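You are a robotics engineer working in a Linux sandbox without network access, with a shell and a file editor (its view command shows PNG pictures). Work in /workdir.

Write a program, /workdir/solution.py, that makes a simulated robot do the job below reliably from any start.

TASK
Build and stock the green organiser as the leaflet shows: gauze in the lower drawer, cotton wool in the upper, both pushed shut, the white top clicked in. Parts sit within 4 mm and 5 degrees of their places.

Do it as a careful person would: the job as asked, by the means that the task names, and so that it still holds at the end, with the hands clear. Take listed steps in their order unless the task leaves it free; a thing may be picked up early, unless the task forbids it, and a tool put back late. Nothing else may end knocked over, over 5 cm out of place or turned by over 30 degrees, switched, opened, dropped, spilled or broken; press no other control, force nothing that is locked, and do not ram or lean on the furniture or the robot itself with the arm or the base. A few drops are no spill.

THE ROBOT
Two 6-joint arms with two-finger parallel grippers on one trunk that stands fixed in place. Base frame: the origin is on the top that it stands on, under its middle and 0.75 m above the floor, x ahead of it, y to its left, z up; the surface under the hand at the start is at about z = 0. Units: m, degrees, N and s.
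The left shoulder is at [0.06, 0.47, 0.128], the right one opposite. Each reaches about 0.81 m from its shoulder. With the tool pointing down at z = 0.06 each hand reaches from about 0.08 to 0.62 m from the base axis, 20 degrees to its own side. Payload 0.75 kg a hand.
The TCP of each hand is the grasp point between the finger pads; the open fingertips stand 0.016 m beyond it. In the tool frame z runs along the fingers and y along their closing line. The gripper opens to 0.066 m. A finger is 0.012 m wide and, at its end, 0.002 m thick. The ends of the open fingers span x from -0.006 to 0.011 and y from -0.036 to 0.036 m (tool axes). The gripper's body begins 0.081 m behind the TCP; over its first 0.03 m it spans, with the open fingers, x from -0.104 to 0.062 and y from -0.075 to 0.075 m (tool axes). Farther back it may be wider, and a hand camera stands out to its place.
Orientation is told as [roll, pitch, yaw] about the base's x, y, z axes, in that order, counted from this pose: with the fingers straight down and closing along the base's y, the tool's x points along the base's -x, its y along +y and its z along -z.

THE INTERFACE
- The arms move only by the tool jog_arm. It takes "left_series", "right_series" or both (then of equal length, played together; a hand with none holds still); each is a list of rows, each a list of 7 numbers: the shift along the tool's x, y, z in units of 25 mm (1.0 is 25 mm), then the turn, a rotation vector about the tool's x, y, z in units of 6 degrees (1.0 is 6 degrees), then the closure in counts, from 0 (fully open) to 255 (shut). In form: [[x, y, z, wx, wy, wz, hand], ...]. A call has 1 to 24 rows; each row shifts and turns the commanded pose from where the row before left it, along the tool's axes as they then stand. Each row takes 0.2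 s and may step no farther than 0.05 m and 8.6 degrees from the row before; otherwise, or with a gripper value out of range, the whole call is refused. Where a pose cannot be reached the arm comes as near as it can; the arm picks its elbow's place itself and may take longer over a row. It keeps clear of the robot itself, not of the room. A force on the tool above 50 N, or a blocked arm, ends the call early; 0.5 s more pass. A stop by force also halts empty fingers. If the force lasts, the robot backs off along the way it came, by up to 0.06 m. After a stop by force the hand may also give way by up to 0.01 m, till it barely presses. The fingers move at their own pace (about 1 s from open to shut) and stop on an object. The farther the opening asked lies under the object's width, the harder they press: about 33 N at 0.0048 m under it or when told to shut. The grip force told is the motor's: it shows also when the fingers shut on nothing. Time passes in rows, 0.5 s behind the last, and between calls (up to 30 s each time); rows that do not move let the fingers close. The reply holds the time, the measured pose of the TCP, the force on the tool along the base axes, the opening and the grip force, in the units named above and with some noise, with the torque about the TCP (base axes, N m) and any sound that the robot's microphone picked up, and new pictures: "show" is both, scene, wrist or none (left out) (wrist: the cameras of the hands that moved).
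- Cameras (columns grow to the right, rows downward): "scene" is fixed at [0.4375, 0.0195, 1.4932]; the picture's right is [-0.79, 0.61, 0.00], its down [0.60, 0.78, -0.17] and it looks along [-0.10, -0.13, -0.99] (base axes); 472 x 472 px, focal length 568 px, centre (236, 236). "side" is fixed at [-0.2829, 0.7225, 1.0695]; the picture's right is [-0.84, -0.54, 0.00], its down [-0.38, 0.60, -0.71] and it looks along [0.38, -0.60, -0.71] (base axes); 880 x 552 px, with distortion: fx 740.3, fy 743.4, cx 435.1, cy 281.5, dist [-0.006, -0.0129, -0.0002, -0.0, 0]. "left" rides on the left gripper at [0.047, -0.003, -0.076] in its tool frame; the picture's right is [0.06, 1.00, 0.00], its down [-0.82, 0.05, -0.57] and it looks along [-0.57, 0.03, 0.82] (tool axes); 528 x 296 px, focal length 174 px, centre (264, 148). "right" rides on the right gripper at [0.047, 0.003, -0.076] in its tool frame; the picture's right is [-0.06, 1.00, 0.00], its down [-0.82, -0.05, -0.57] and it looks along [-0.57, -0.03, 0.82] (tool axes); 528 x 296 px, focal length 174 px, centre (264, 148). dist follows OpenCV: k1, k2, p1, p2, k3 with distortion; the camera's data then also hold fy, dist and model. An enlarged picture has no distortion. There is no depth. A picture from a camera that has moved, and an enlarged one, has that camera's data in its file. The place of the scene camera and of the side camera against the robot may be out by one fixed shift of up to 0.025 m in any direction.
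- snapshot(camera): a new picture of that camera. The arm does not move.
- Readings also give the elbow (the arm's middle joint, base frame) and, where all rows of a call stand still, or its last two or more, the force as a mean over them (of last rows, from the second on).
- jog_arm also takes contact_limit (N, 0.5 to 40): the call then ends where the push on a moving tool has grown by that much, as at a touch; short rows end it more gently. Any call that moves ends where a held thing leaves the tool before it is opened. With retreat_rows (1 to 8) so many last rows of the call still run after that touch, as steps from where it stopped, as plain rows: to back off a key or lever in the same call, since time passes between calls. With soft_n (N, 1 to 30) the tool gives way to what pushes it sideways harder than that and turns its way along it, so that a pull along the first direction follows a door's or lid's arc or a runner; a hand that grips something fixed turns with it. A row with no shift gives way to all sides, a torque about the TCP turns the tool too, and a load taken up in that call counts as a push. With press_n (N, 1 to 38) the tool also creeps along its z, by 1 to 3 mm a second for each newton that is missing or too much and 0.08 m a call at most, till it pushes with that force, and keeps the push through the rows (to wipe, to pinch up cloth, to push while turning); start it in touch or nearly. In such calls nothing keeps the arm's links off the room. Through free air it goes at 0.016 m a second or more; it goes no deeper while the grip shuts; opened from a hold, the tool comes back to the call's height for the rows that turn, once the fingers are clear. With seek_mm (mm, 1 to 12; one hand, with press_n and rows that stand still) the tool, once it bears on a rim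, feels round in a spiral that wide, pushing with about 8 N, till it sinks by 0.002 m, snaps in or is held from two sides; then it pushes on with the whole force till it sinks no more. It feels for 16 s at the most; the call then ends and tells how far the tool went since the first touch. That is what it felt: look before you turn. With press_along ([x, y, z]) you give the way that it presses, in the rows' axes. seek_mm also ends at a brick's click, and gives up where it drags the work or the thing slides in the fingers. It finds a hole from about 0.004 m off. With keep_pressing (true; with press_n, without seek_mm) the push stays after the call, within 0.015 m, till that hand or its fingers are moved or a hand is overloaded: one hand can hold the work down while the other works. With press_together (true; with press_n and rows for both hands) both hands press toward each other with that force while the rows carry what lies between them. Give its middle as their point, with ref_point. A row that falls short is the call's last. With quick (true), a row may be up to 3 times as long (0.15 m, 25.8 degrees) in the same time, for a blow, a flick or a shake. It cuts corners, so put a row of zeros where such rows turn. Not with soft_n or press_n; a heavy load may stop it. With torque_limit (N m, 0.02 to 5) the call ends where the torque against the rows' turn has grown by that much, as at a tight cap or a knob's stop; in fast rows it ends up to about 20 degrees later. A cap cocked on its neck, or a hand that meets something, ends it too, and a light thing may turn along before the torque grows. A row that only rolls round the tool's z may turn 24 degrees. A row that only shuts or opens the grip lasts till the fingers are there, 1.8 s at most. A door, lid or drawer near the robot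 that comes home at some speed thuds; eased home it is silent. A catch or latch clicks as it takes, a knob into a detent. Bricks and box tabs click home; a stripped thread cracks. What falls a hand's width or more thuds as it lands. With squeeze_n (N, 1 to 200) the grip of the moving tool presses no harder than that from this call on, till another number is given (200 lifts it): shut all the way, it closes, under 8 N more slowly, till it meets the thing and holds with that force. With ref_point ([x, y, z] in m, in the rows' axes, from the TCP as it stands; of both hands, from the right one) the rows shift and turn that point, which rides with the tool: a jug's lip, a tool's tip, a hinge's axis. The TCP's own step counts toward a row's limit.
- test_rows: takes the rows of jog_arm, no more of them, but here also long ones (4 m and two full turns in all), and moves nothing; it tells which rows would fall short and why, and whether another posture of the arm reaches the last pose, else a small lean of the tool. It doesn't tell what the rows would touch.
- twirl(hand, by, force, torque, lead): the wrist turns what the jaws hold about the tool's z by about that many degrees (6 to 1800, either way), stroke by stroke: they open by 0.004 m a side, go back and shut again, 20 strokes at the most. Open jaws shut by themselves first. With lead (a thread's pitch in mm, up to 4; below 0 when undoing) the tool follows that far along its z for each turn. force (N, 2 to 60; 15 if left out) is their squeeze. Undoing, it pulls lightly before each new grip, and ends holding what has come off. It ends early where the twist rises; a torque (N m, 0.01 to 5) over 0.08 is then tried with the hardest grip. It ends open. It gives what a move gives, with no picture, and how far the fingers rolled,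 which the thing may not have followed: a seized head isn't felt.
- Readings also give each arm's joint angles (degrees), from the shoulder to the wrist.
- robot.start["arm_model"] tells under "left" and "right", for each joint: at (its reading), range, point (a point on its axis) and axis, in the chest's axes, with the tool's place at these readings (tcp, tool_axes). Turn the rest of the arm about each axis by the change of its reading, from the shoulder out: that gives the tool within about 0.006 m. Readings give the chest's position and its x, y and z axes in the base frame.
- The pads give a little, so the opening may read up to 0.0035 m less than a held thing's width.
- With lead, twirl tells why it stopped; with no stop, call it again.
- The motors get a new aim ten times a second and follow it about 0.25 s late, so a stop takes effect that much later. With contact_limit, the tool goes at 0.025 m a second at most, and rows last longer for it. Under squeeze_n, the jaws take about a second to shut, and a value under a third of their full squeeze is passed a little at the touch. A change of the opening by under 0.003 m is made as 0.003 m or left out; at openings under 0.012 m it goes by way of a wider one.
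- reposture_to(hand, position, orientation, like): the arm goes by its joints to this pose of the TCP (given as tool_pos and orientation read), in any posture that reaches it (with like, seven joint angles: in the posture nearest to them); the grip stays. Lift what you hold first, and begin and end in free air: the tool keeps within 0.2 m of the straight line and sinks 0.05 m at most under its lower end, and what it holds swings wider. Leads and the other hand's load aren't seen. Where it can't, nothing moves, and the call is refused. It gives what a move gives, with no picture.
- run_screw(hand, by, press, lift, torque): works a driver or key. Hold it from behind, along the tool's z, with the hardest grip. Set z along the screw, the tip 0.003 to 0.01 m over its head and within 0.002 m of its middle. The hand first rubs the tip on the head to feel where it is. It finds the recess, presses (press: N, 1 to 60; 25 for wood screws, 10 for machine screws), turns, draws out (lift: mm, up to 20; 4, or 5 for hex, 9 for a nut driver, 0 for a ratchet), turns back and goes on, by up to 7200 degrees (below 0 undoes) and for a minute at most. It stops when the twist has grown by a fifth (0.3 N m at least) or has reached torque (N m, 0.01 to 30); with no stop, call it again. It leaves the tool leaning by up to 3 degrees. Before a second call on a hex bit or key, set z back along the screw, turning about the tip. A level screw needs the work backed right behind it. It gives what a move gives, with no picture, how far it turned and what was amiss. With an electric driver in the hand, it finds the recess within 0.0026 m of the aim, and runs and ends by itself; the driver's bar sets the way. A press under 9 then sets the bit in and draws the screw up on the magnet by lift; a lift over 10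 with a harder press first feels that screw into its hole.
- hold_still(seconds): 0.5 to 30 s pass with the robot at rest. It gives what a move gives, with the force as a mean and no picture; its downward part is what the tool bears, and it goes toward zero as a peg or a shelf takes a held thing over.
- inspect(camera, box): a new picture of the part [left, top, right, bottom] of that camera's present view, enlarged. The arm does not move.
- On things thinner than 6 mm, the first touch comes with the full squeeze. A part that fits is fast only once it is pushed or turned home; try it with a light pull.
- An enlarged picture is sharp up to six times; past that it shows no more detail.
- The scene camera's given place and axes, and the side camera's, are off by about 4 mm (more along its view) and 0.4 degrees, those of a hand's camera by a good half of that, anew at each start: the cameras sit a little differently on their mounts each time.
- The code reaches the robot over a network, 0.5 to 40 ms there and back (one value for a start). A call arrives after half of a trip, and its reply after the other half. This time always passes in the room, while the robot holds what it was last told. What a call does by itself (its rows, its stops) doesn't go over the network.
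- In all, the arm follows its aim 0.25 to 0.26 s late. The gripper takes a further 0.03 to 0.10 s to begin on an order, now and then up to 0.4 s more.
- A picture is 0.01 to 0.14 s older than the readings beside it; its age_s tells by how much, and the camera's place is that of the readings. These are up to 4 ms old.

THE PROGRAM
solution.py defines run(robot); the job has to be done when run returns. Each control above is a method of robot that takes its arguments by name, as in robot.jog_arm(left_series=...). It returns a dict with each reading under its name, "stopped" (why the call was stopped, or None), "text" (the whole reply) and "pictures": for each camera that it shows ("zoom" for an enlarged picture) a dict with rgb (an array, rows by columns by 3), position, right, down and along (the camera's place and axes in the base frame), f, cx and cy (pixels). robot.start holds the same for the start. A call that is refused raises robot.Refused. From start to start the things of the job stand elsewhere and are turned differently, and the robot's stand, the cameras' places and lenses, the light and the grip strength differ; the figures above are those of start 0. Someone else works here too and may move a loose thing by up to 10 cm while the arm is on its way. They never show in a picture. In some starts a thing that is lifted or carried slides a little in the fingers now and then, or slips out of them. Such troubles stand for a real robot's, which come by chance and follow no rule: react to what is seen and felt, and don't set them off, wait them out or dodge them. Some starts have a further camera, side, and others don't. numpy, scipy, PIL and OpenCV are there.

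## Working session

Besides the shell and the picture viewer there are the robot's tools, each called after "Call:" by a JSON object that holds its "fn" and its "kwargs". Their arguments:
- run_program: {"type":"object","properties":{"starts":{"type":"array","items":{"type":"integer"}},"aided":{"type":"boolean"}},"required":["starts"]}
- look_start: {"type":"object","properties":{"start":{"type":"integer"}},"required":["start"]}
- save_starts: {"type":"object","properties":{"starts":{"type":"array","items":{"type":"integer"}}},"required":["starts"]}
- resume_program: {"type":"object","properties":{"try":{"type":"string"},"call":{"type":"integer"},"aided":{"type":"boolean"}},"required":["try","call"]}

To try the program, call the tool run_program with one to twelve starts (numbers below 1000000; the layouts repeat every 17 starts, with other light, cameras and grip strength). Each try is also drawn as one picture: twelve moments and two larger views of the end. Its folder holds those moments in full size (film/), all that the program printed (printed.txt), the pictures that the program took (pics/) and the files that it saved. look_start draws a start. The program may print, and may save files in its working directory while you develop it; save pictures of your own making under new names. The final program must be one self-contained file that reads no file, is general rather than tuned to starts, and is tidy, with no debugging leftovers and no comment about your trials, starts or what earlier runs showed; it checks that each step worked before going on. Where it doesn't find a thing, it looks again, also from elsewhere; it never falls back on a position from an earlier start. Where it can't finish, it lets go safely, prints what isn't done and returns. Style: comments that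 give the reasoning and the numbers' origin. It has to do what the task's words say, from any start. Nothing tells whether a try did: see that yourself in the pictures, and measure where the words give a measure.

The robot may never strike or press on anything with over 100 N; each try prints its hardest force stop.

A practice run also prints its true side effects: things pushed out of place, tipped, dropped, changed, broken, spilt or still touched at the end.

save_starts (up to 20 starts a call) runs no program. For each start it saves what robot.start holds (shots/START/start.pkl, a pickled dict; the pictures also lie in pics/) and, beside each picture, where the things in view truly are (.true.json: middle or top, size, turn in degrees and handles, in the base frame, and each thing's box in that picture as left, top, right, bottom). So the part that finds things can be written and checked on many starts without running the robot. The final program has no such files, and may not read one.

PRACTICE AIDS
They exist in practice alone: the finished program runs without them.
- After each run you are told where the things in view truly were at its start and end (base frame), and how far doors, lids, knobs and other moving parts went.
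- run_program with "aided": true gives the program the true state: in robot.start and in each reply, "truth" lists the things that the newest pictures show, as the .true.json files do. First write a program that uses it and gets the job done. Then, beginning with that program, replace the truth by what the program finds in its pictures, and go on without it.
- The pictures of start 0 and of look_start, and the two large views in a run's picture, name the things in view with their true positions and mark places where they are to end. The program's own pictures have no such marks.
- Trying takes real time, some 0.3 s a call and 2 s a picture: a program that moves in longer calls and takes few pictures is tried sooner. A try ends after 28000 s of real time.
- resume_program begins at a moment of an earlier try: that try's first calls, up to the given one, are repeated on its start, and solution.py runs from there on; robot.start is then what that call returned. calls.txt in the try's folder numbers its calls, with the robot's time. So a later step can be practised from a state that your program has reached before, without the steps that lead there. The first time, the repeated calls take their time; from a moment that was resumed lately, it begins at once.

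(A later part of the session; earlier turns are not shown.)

Call:
{"fn": "run_program", "kwargs": {"starts": [1,3], "aided": true}}

```text
start 1: the program ran to its end; ended at 1 s after 24 calls; force stops 0; side effects: none; picture: runs/004_start1/film.png
truly, at the start (base frame, m): green organiser shell middle [0.387, -0.067, 0.049], turned -89.0 degrees; tall long divider middle [0.326, -0.334, 0.04], turned -90.0 degrees; low long divider middle [0.271, -0.334, 0.029], turned -90.0 degrees; tall short divider middle [0.216, -0.402, 0.037], turned -90.0 degrees; low short divider middle [0.215, -0.264, 0.027], turned -90.0 degrees; low short divider middle [0.216, -0.333, 0.027], turned -90.0 degrees; surgical spirit bottle middle [0.277, -0.481, 0.055], turned 156.0 degrees; green drawer middle [0.268, 0.237, 0.027], turned -91.0 degrees; green drawer middle [0.2, 0.066, 0.025], turned 13.0 degrees; gauze pack middle [0.514, 0.144, 0.017], turned -59.0 degrees; folded cotton wool middle [0.446, 0.326, 0.017], turned 2.0 degrees; organiser top middle [0.434, -0.397, 0.015], turned -160.0 degrees; binder clip middle [0.277, -0.483, 0.396], turned -9.0 degrees; binder clip jaw middle [0.276, -0.49, 0.404], turned to -0.0 degrees (shut 0.0, open 40.0); white plastic pouch middle [0.314, 0.447, 0.005]; muscle gel tube middle [0.338, -0.565, 0.443], turned -179.0 degrees
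truly, at the end (base frame, m): green organiser shell middle [0.387, -0.067, 0.049], turned -89.0 degrees; tall long divider middle [0.326, -0.334, 0.04], turned -90.0 degrees; low long divider middle [0.271, -0.334, 0.029], turned -90.0 degrees; tall short divider middle [0.216, -0.402, 0.037], turned -90.0 degrees; low short divider middle [0.215, -0.264, 0.027], turned -90.0 degrees; low short divider middle [0.216, -0.333, 0.027], turned -90.0 degrees; surgical spirit bottle middle [0.277, -0.481, 0.055], turned 156.0 degrees; green drawer middle [0.268, 0.237, 0.027], turned -91.0 degrees; green drawer middle [0.2, 0.066, 0.025], turned 13.0 degrees; gauze pack middle [0.514, 0.144, 0.017], turned -59.0 degrees; folded cotton wool middle [0.446, 0.326, 0.017], turned 2.0 degrees; organiser top middle [0.434, -0.397, 0.015], turned -160.0 degrees; binder clip middle [0.277, -0.483, 0.396], turned -9.0 degrees; binder clip jaw middle [0.276, -0.49, 0.404], turned to -0.0 degrees (shut 0.0, open 40.0); white plastic pouch middle [0.314, 0.447, 0.005]; muscle gel tube middle [0.338, -0.565, 0.443], turned -179.0 degrees
truly, parts that move: binder clip jaw turns from 0 (shut) to 40 (open) degrees: -0 at the start, -0 to -0 on the way, -0 at the end
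"corners": [[0.387, 0.366, 0.005], [0.391, 0.533, 0.004], [0.238, 0.528, 0.004], [0.238, 0.368, 0.005]], "top_z": 0.014}, {"name": "muscle gel tube", "centre": [0.338, -0.565, 0.443], "size": [0.043, 0.028, 0.11], "yaw": -179.0, "tilt": 0, "foot_top_z": [0.389, 0.498]}]
['Refused', 'start']
scene_0_green_organiser_shell (472, 472, 3) 1904.9 5.43 times; it has an f, cx and cy of its own
side_0_green_organiser_shell (548, 880, 3) 2250.1 3.67 times; it has an f, cx and cy of its own
scene_1_tall_long_divider (472, 472, 3) 3126.8 8.91 times; it has an f, cx and cy of its own
side_1_tall_long_divider (548, 880, 3) 4221.1 6.88 times; it has an f, cx and cy of its own
scene_2_low_long_divider (472, 472, 3) 3126.8 8.91 times; it has an f, cx and cy of its own
side_2_low_long_divider (548, 880, 3) 4168.9 6.80 times; it has an f, cx and cy of its own
scene_3_tall_short_divider (472, 472, 3) 4361.1 12.42 times; it has an f, cx and cy of its own
side_3_tall_short_divider (548, 880, 3) 5926.8 9.67 times; it has an f, cx and cy of its own
scene_4_low_short_divider (472, 472, 3) 4479.0 12.76 times; it has an f, cx and cy of its own
side_4_low_short_divider (548, 880, 3) 5630.1 9.18 times; it has an f, cx and cy of its own
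scene_5_low_short_divider (472, 472, 3) 4361.1 12.42 times; it has an f, cx and cy of its own
side_5_low_short_divider (548, 880, 3) 5824.5 9.50 times; it has an f, cx and cy of its own
scene_6_surgical_spirit_bottle (472, 472, 3) 4042.0 11.51 times; it has an f, cx and cy of its own
side_6_surgical_spirit_bottle (548, 880, 3) 5717.5 9.32 times; it has an f, cx and cy of its own
scene_7_green_drawer (472, 472, 3) 2857.3 8.14 times; it has an f, cx and cy of its own
side_7_green_drawer (548, 880, 3) 2778.3 4.53 times; it has an f, cx and cy of its own
scene_8_green_drawer (472, 472, 3) 2808.9 8.00 times; it has an f, cx and cy of its own
side_8_green_drawer (548, 880, 3) 3036.8 4.95 times; it has an f, cx and cy of its own
scene_9_gauze_pack (472, 472, 3) 4479.0 12.76 times; it has an f, cx and cy of its own
side_9_gauze_pack (548, 880, 3) 4883.0 7.96 times; it has an f, cx and cy of its own
scene_10_folded_cotton_wool (472, 472, 3) 4479.0 12.76 times; it has an f, cx and cy of its own
side_10_folded_cotton_wool (548, 880, 3) 4247.7 6.93 times; it has an f, cx and cy of its own
scene_11_organiser_top (472, 472, 3) 3249.5 9.26 times; it has an f, cx and cy of its own
side_11_organiser_top (548, 880, 3) 4438.6 7.24 times; it has an f, cx and cy of its own

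start 3: the program ran to its end; ended at 1 s after 24 calls; force stops 0; side effects: none; picture: runs/004_start3/film.png
truly, at the start (base frame, m): green organiser shell middle [0.419, -0.051, 0.055], turned -88.0 degrees; tall long divider middle [0.364, -0.351, 0.045], turned -90.0 degrees; low long divider middle [0.301, -0.35, 0.033], turned -91.0 degrees; tall short divider middle [0.239, -0.425, 0.042], turned -91.0 degrees; low short divider middle [0.24, -0.272, 0.031], turned -91.0 degrees; low short divider middle [0.24, -0.348, 0.031], turned -91.0 degrees; surgical spirit bottle middle [0.362, -0.242, 0.07], turned 6.0 degrees; green drawer middle [0.261, 0.222, 0.03], turned 91.0 degrees; green drawer middle [0.206, -0.068, 0.021], turned 9.0 degrees; gauze pack middle [0.501, 0.169, 0.02], turned 59.0 degrees; folded cotton wool middle [0.498, 0.308, 0.022], turned 82.0 degrees; organiser top middle [0.482, -0.418, 0.017], turned 154.0 degrees; binder clip middle [0.311, -0.477, 0.396], turned -8.0 degrees; divider board middle [0.368, -0.351, 0.011], turned -91.0 degrees; binder clip jaw middle [0.31, -0.483, 0.404], turned to -0.0 degrees (shut 0.0, open 40.0); drawer board middle [0.375, 0.241, 0.003], turned -87.0 degrees
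truly, at the end (base frame, m): green organiser shell middle [0.419, -0.051, 0.055], turned -88.0 degrees; tall long divider middle [0.364, -0.351, 0.045], turned -90.0 degrees; low long divider middle [0.301, -0.35, 0.033], turned -91.0 degrees; tall short divider middle [0.239, -0.425, 0.042], turned -91.0 degrees; low short divider middle [0.24, -0.272, 0.031], turned -91.0 degrees; low short divider middle [0.24, -0.348, 0.031], turned -91.0 degrees; surgical spirit bottle middle [0.362, -0.242, 0.07], turned 6.0 degrees; green drawer middle [0.261, 0.222, 0.03], turned 91.0 degrees; green drawer middle [0.206, -0.068, 0.021], turned 9.0 degrees; gauze pack middle [0.501, 0.169, 0.02], turned 59.0 degrees; folded cotton wool middle [0.498, 0.308, 0.022], turned 82.0 degrees; organiser top middle [0.482, -0.418, 0.017], turned 154.0 degrees; binder clip middle [0.311, -0.477, 0.396], turned -8.0 degrees; divider board middle [0.368, -0.351, 0.011], turned -91.0 degrees; binder clip jaw middle [0.31, -0.483, 0.404], turned to -0.0 degrees (shut 0.0, open 40.0); drawer board middle [0.375, 0.241, 0.003], turned -87.0 degrees
truly, parts that move: binder clip jaw turns from 0 (shut) to 40 (open) degrees: -0 at the start, -0 to -0 on the way, -0 at the end
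.483, 0.404], "moves": "turns", "axis": [-0.99, 0.13, 0.0], "pivot": [0.31, -0.483, 0.404], "now": -0.0, "shut_open": [0.0, 40.0]}, {"name": "drawer board", "centre": [0.375, 0.241, 0.003], "size": [0.254, 0.33, 0.009], "yaw": -87.0, "tilt": 0, "foot_top_z": [-0.001, 0.008]}]
['Refused', 'start']
scene_0_green_organiser_shell (472, 472, 3) 1707.4 3.60 times; it has an f, cx and cy of its own
side_0_green_organiser_shell (548, 880, 3) 1890.8 2.68 times; it has an f, cx and cy of its own
scene_1_tall_long_divider (472, 472, 3) 2761.3 5.83 times; it has an f, cx and cy of its own
side_1_tall_long_divider (548, 880, 3) 3660.7 5.20 times; it has an f, cx and cy of its own
scene_2_low_long_divider (472, 472, 3) 2761.3 5.83 times; it has an f, cx and cy of its own
side_2_low_long_divider (548, 880, 3) 3624.0 5.14 times; it has an f, cx and cy of its own
scene_3_tall_short_divider (472, 472, 3) 4220.2 8.91 times; it has an f, cx and cy of its own
side_3_tall_short_divider (548, 880, 3) 5784.1 8.21 times; it has an f, cx and cy of its own
scene_4_low_short_divider (472, 472, 3) 4301.3 9.08 times; it has an f, cx and cy of its own
side_4_low_short_divider (548, 880, 3) 5386.1 7.65 times; it has an f, cx and cy of its own
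scene_5_low_short_divider (472, 472, 3) 4301.3 9.08 times; it has an f, cx and cy of its own
side_5_low_short_divider (548, 880, 3) 5624.8 7.99 times; it has an f, cx and cy of its own
scene_6_surgical_spirit_bottle (472, 472, 3) 3550.3 7.49 times; it has an f, cx and cy of its own
side_6_surgical_spirit_bottle (548, 880, 3) 4511.8 6.41 times; it has an f, cx and cy of its own
scene_7_green_drawer (472, 472, 3) 2570.9 5.42 times; it has an f, cx and cy of its own
side_7_green_drawer (548, 880, 3) 2172.4 3.08 times; it has an f, cx and cy of its own
scene_8_green_drawer (472, 472, 3) 2513.1 5.30 times; it has an f, cx and cy of its own
side_8_green_drawer (548, 880, 3) 2638.6 3.75 times; it has an f, cx and cy of its own
scene_9_gauze_pack (472, 472, 3) 4142.0 8.74 times; it has an f, cx and cy of its own
side_9_gauze_pack (548, 880, 3) 3950.1 5.61 times; it has an f, cx and cy of its own
scene_10_folded_cotton_wool (472, 472, 3) 4142.0 8.74 times; it has an f, cx and cy of its own
side_10_folded_cotton_wool (548, 880, 3) 3507.6 4.98 times; it has an f, cx and cy of its own
scene_11_organiser_top (472, 472, 3) 2867.5 6.05 times; it has an f, cx and cy of its own
side_11_organiser_top (548, 880, 3) 3997.2 5.67 times; it has an f, cx and cy of its own
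```

```bash
cd /workdir && cat > mont.py <<'EOF'
import sys,cv2,numpy as np,os
# usage: [G=gamma] [S=scale] mont.py out cols files...
out=sys.argv[1];cols=int(sys.argv[2]);fs=sys.argv[3:]
S=float(os.environ.get('S',1));G=float(os.environ.get('G',0.7))
ims=[cv2.imread(f) for f in fs]
ims=[cv2.resize(i,None,fx=S,fy=S,interpolation=cv2.INTER_AREA if S<1 else cv2.INTER_CUBIC) for i in ims]
h=max(i.shape[0] for i in ims);w=max(i.shape[1] for i in ims)
rows=-(-len(ims)//cols)
M=np.zeros((rows*h,cols*w,3),np.uint8)
for k,i in enumerate(ims):
    i=(255*(i/255.)**G).astype(np.uint8)
    cv2.putText(i,os.path.basename(fs[k])[:-4][:30],(3,12),0,0.4,(0,255,255),1)
    M[k//cols*h:k//cols*h+i.shape[0],k%cols*w:k%cols*w+i.shape[1]]=i
cv2.imwrite(out,M)
EOF
R=runs/004_start3; python3 mont.py v/a.png 2 runs/004_start1/side_0_*.png $R/side_2_*.png $R/side_5_*.png $R/side_8_*.png $R/side_6_*.png runs/004_start1/side_11_*.png;R=runs/004_start1; python3 mont.py v/b.png 3 $R/scene_{0,2,4,7,9,10}_*.png
```

```text
(no output)
```

View /workdir/v/a.png

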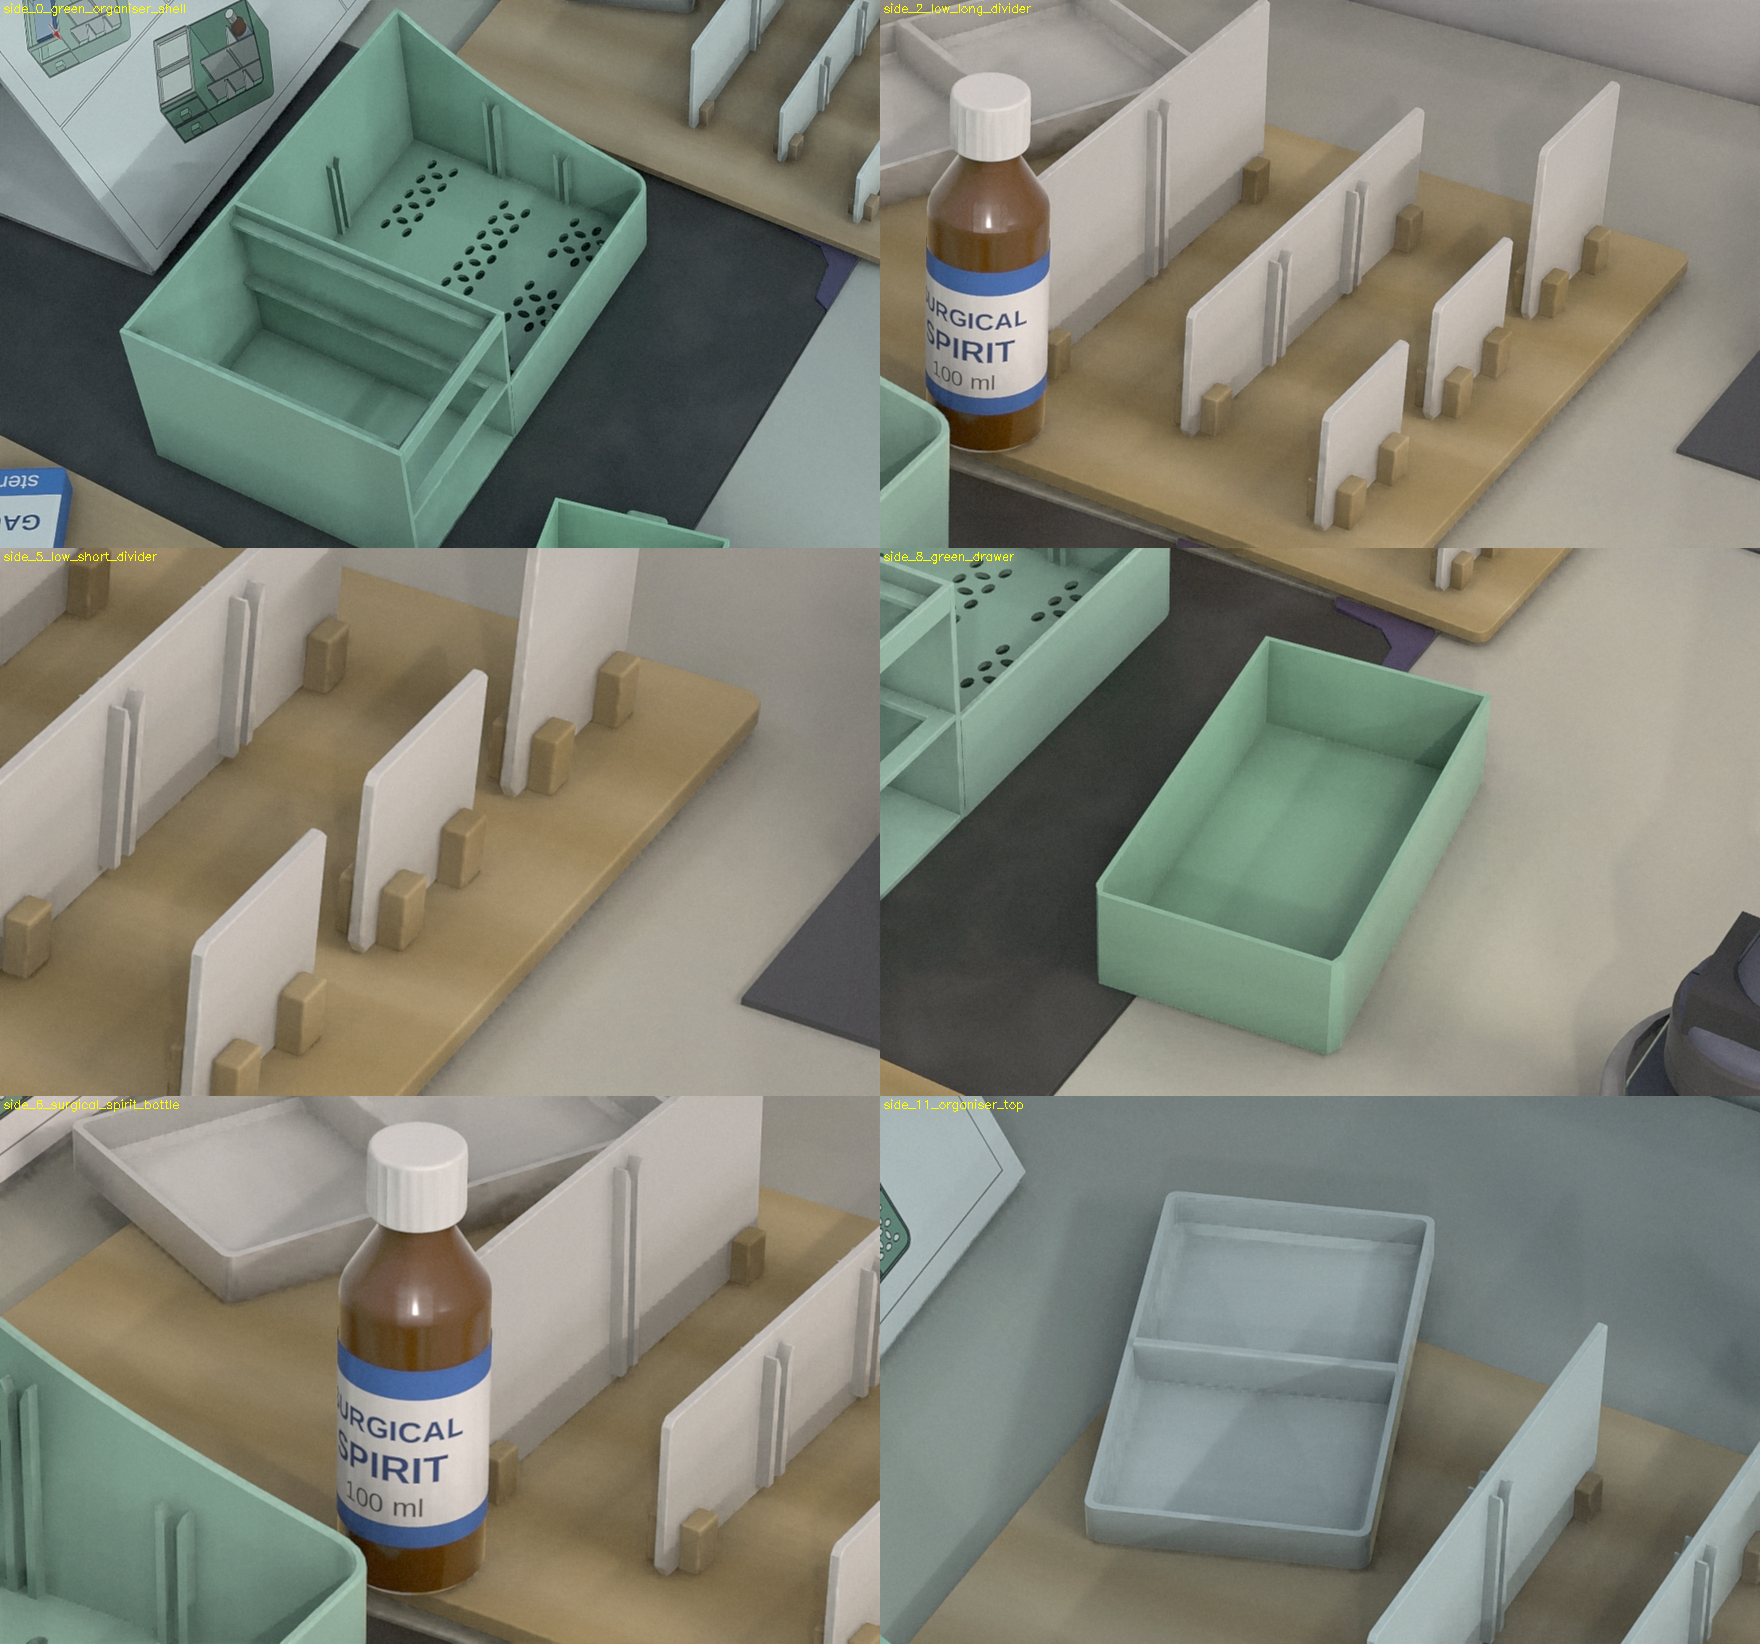

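View /workdir/v/b.png

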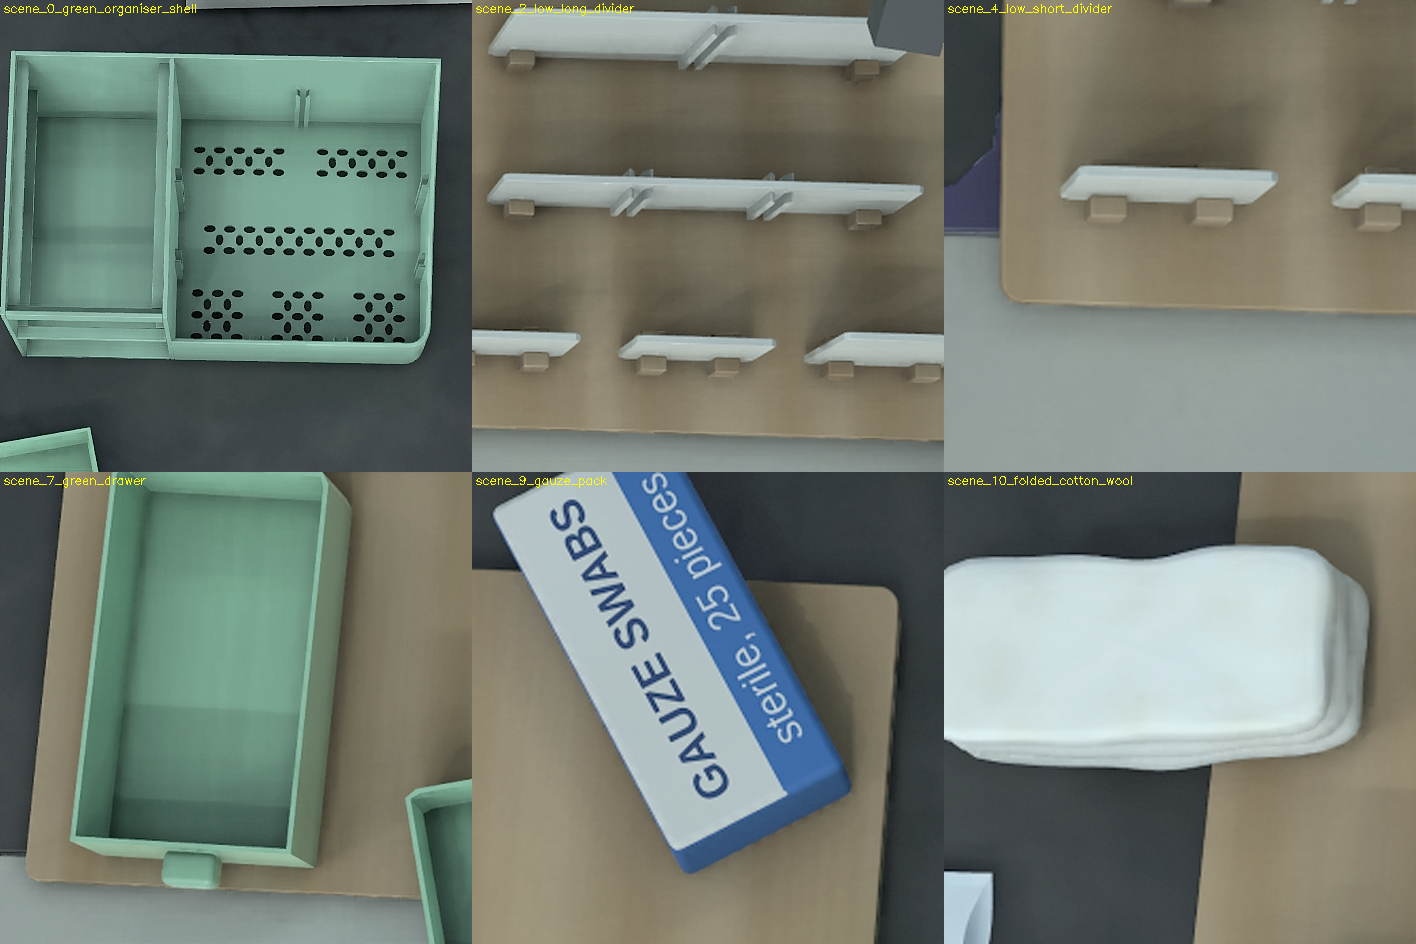

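View /workdir/runs/003_start2/pics/000_side.png

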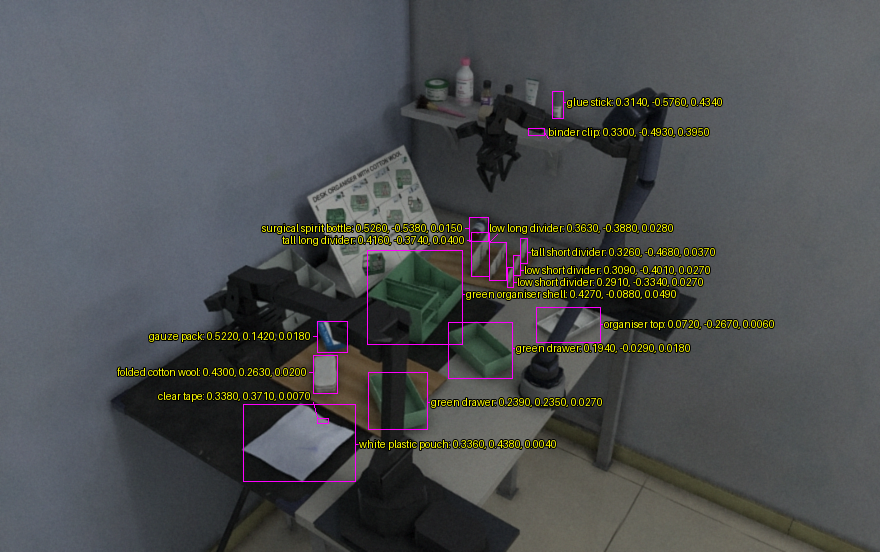

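Call:
{"fn": "save_starts", "kwargs": {"starts": [17,18,19,20,21,22,23,24,25,26,27,28,29,30,31,32,33,36,53,70]}}

```text
shots/17: start.pkl, pics/000_scene.true.json, pics/000_right.true.json, pics/000_left.true.json, pics/000_side.true.json
shots/18: start.pkl, pics/000_scene.true.json, pics/000_right.true.json, pics/000_left.true.json, pics/000_side.true.json
shots/19: start.pkl, pics/000_scene.true.json, pics/000_right.true.json, pics/000_left.true.json, pics/000_side.true.json
shots/20: start.pkl, pics/000_scene.true.json, pics/000_right.true.json, pics/000_left.true.json, pics/000_side.true.json
shots/21: start.pkl, pics/000_scene.true.json, pics/000_right.true.json, pics/000_left.true.json, pics/000_side.true.json
shots/22: start.pkl, pics/000_scene.true.json, pics/000_right.true.json, pics/000_left.true.json, pics/000_side.true.json
shots/23: start.pkl, pics/000_scene.true.json, pics/000_right.true.json, pics/000_left.true.json, pics/000_side.true.json
shots/24: start.pkl, pics/000_scene.true.json, pics/000_right.true.json, pics/000_left.true.json, pics/000_side.true.json
shots/25: start.pkl, pics/000_scene.true.json, pics/000_right.true.json, pics/000_left.true.json, pics/000_side.true.json
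shots/26: start.pkl, pics/000_scene.true.json, pics/000_right.true.json, pics/000_left.true.json, pics/000_side.true.json
shots/27: start.pkl, pics/000_scene.true.json, pics/000_right.true.json, pics/000_left.true.json, pics/000_side.true.json
shots/28: start.pkl, pics/000_scene.true.json, pics/000_right.true.json, pics/000_left.true.json, pics/000_side.true.json
shots/29: start.pkl, pics/000_scene.true.json, pics/000_right.true.json, pics/000_left.true.json, pics/000_side.true.json
shots/30: start.pkl, pics/000_scene.true.json, pics/000_right.true.json, pics/000_left.true.json, pics/000_side.true.json
shots/31: start.pkl, pics/000_scene.true.json, pics/000_right.true.json, pics/000_left.true.json, pics/000_side.true.json
shots/32: start.pkl, pics/000_scene.true.json, pics/000_right.true.json, pics/000_left.true.json, pics/000_side.true.json
shots/33: start.pkl, pics/000_scene.true.json, pics/000_right.true.json, pics/000_left.true.json, pics/000_side.true.json
shots/36: start.pkl, pics/000_scene.true.json, pics/000_right.true.json, pics/000_left.true.json, pics/000_side.true.json
shots/53: start.pkl, pics/000_scene.true.json, pics/000_right.true.json, pics/000_left.true.json, pics/000_side.true.json
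shots/70: start.pkl, pics/000_scene.true.json, pics/000_right.true.json, pics/000_left.true.json, pics/000_side.true.json
```

```bash
cd /workdir && cat > truth.py <<'EOF'
import json,glob,pickle
def things(s):
    seen={}
    for f in glob.glob(f'/workdir/shots/{s}/pics/*.true.json'):
        for t in json.load(open(f))['things']:
            seen[(t['name'],tuple(t['centre']))]=t
    return [t for k,t in sorted(seen.items())]
def start(s): return pickle.load(open(f'/workdir/shots/{s}/start.pkl','rb'))
EOF
python3 -c "
from truth import *
for s in [0,17,2,19,36,53,70]:
    print('==',s)
    for t in things(s):
        if any(k in t['name'] for k in ['shell','tall long','green drawer','gauze','cotton','top','spirit']): print('   ',t['name'][:14],t['centre'],t.get('size')[0],t.get('yaw'),t.get('tilt'))
"
```

```text
== 0
    folded cotton  [0.453, 0.277, 0.021] 0.049 165.0 0
    gauze pack [0.463, 0.121, 0.019] 0.05 -155.0 0
    green drawer [0.167, 0.086, 0.029] 0.085 -158.0 0
    green drawer [0.243, 0.243, 0.029] 0.085 -90.0 0
    green organise [0.368, -0.09, 0.051] 0.245 -82.0 0
    organiser top [0.434, -0.492, 0.016] 0.086 -6.0 6
    surgical spiri [0.205, -0.079, 0.056] 0.035 8.0 0
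    tall long divi [0.323, -0.381, 0.042] 0.148 -86.0 1
== 17
    folded cotton  [0.453, 0.277, 0.021] 0.049 165.0 0
    gauze pack [0.463, 0.121, 0.019] 0.05 -155.0 0
    green drawer [0.167, 0.086, 0.029] 0.085 -158.0 0
    green drawer [0.243, 0.243, 0.029] 0.085 -90.0 0
    green organise [0.368, -0.09, 0.051] 0.245 -82.0 0
    organiser top [0.434, -0.492, 0.016] 0.086 -6.0 6
    surgical spiri [0.205, -0.079, 0.056] 0.035 8.0 0
    tall long divi [0.323, -0.381, 0.042] 0.148 -86.0 2
== 2
    folded cotton  [0.43, 0.263, 0.02] 0.049 44.0 0
    gauze pack [0.522, 0.142, 0.018] 0.05 58.0 0
    green drawer [0.194, -0.029, 0.018] 0.085 69.0 0
    green drawer [0.239, 0.235, 0.027] 0.085 58.0 0
    green organise [0.427, -0.088, 0.049] 0.245 -81.0 0
    organiser top [0.072, -0.267, 0.006] 0.086 -15.0 0
    surgical spiri [0.526, -0.538, 0.015] 0.035 17.0 90
    tall long divi [0.416, -0.374, 0.04] 0.148 -75.0 2
== 19
    folded cotton  [0.43, 0.263, 0.02] 0.049 44.0 0
    gauze pack [0.522, 0.142, 0.018] 0.05 58.0 0
    green drawer [0.194, -0.029, 0.018] 0.085 69.0 0
    green drawer [0.239, 0.235, 0.027] 0.085 58.0 0
    green organise [0.427, -0.088, 0.049] 0.245 -81.0 0
    organiser top [0.072, -0.267, 0.006] 0.086 -15.0 0
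    surgical spiri [0.527, -0.542, 0.015] 0.035 16.0 90
    tall long divi [0.416, -0.374, 0.04] 0.148 -75.0 2
== 36
    folded cotton  [0.43, 0.263, 0.02] 0.049 44.0 0
    gauze pack [0.522, 0.142, 0.018] 0.05 58.0 0
    green drawer [0.194, -0.029, 0.018] 0.085 69.0 0
    green drawer [0.239, 0.235, 0.027] 0.085 58.0 0
    green organise [0.427, -0.088, 0.049] 0.245 -81.0 0
    organiser top [0.072, -0.267, 0.006] 0.086 -15.0 0
    surgical spiri [0.526, -0.536, 0.015] 0.035 17.0 90
    tall long divi [0.416, -0.374, 0.04] 0.148 -75.0 2
== 53
    folded cotton  [0.43, 0.263, 0.02] 0.049 44.0 0
    gauze pack [0.522, 0.142, 0.018] 0.05 58.0 0
    green drawer [0.194, -0.029, 0.018] 0.085 69.0 0
    green drawer [0.239, 0.235, 0.027] 0.085 58.0 0
    green organise [0.427, -0.088, 0.049] 0.245 -81.0 0
    organiser top [0.072, -0.267, 0.006] 0.086 -15.0 0
    surgical spiri [0.526, -0.543, 0.015] 0.035 16.0 90
    tall long divi [0.416, -0.374, 0.04] 0.148 -75.0 2
== 70
    folded cotton  [0.43, 0.263, 0.02] 0.049 44.0 0
    gauze pack [0.522, 0.142, 0.018] 0.05 58.0 0
    green drawer [0.194, -0.029, 0.018] 0.085 69.0 0
    green drawer [0.239, 0.235, 0.027] 0.085 58.0 0
    green organise [0.427, -0.088, 0.049] 0.245 -81.0 0
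    organiser top [0.072, -0.267, 0.006] 0.086 -15.0 0
    surgical spiri [0.526, -0.541, 0.015] 0.035 16.0 90
    tall long divi [0.416, -0.374, 0.04] 0.148 -75.0 2
```

```bash
cd /workdir && cat > solution.py <<'EOF'
import numpy as np, cv2, json, time, pickle, os
def run(robot):
    log=[]
    def jog(rows,**k):
        t=time.time()
        r=robot.jog_arm(right_series=rows,**k)
        log.append((rows,{a:b for a,b in r.items() if a not in('pictures','truth')}))
        print(np.round(np.sum(rows,0)[:6]*[25,25,25,6,6,6],1),r['time'],r['right_tool_pos'],r['right_orientation'],r['right_joint angles'],r['right_ft_force'],r['right_gripper_width'],r['stopped'],round(time.time()-t,2))
        return r
    r=jog([[0,0,0,0,0,0,0]])
    print(r['text']);print(r.keys()); print(os.getcwd(), os.cpu_count())
    jog([[0,0,0,0,0,0,0]])
    jog([[-0.2,0.5,0.5,0,0,0,0]]*10)
    for i in range(3): jog([[0,0,0,0,0,0,0]])
    for ax in range(3):
        for s in (1,-1):
            for i in range(8):
                row=[0]*7;row[ax]=s*0.04
                jog([row])
    for ax in range(3,6):
        for s in (1,-1):
            for i in range(5):
                row=[0]*7;row[ax]=s/6
                jog([row])
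    print(robot.test_rows(right_series=[[0,0,0,0,0,0,0],[-20,0,0,0,0,0,0]]))
    print(robot.hold_still(seconds=1)['text'])
    pickle.dump(log,open('log.pkl','wb'))
    print('-'*10+'\n'*3000)
EOF
```

```text
(no output)
```

Call:
{"fn": "run_program", "kwargs": {"starts": [1]}}

```text
start 1: the program ran to its end; ended at 64 s after 86 calls; force stops 0; side effects: none; picture: runs/006_start1/film.png
truly, at the start (base frame, m): green organiser shell middle [0.387, -0.067, 0.049], turned -89.0 degrees; tall long divider middle [0.326, -0.334, 0.04], turned -90.0 degrees; low long divider middle [0.271, -0.334, 0.029], turned -90.0 degrees; tall short divider middle [0.216, -0.402, 0.037], turned -90.0 degrees; low short divider middle [0.215, -0.264, 0.027], turned -90.0 degrees; low short divider middle [0.216, -0.333, 0.027], turned -90.0 degrees; surgical spirit bottle middle [0.277, -0.481, 0.055], turned 156.0 degrees; green drawer middle [0.268, 0.237, 0.027], turned -91.0 degrees; green drawer middle [0.2, 0.066, 0.025], turned 13.0 degrees; gauze pack middle [0.514, 0.144, 0.017], turned -59.0 degrees; folded cotton wool middle [0.446, 0.326, 0.017], turned 2.0 degrees; organiser top middle [0.434, -0.397, 0.015], turned -160.0 degrees; binder clip middle [0.277, -0.483, 0.396], turned -9.0 degrees; binder clip jaw middle [0.276, -0.49, 0.404], turned to -0.0 degrees (shut 0.0, open 40.0); white plastic pouch middle [0.314, 0.447, 0.005]; muscle gel tube middle [0.338, -0.565, 0.443], turned -179.0 degrees
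truly, at the end (base frame, m): green organiser shell middle [0.387, -0.067, 0.049], turned -89.0 degrees; tall long divider middle [0.326, -0.334, 0.04], turned -90.0 degrees; low long divider middle [0.271, -0.334, 0.029], turned -90.0 degrees; tall short divider middle [0.216, -0.402, 0.037], turned -90.0 degrees; low short divider middle [0.215, -0.264, 0.027], turned -90.0 degrees; low short divider middle [0.216, -0.333, 0.027], turned -90.0 degrees; surgical spirit bottle middle [0.277, -0.481, 0.055], turned 156.0 degrees; green drawer middle [0.268, 0.237, 0.027], turned -91.0 degrees; green drawer middle [0.2, 0.066, 0.025], turned 13.0 degrees; gauze pack middle [0.514, 0.144, 0.017], turned -59.0 degrees; folded cotton wool middle [0.446, 0.326, 0.017], turned 2.0 degrees; organiser top middle [0.434, -0.397, 0.015], turned -160.0 degrees; white plastic pouch middle [0.314, 0.447, 0.005]; divider board middle [0.331, -0.334, 0.009], turned -90.0 degrees; organiser leaflet middle [0.638, -0.241, 0.132], turned -87.0 degrees; drawer board middle [0.364, 0.2, 0.003], turned -91.0 degrees
truly, parts that move: binder clip jaw turns from 0 (shut) to 40 (open) degrees: -0 at the start, -0 to -0 on the way, -0 at the end
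```

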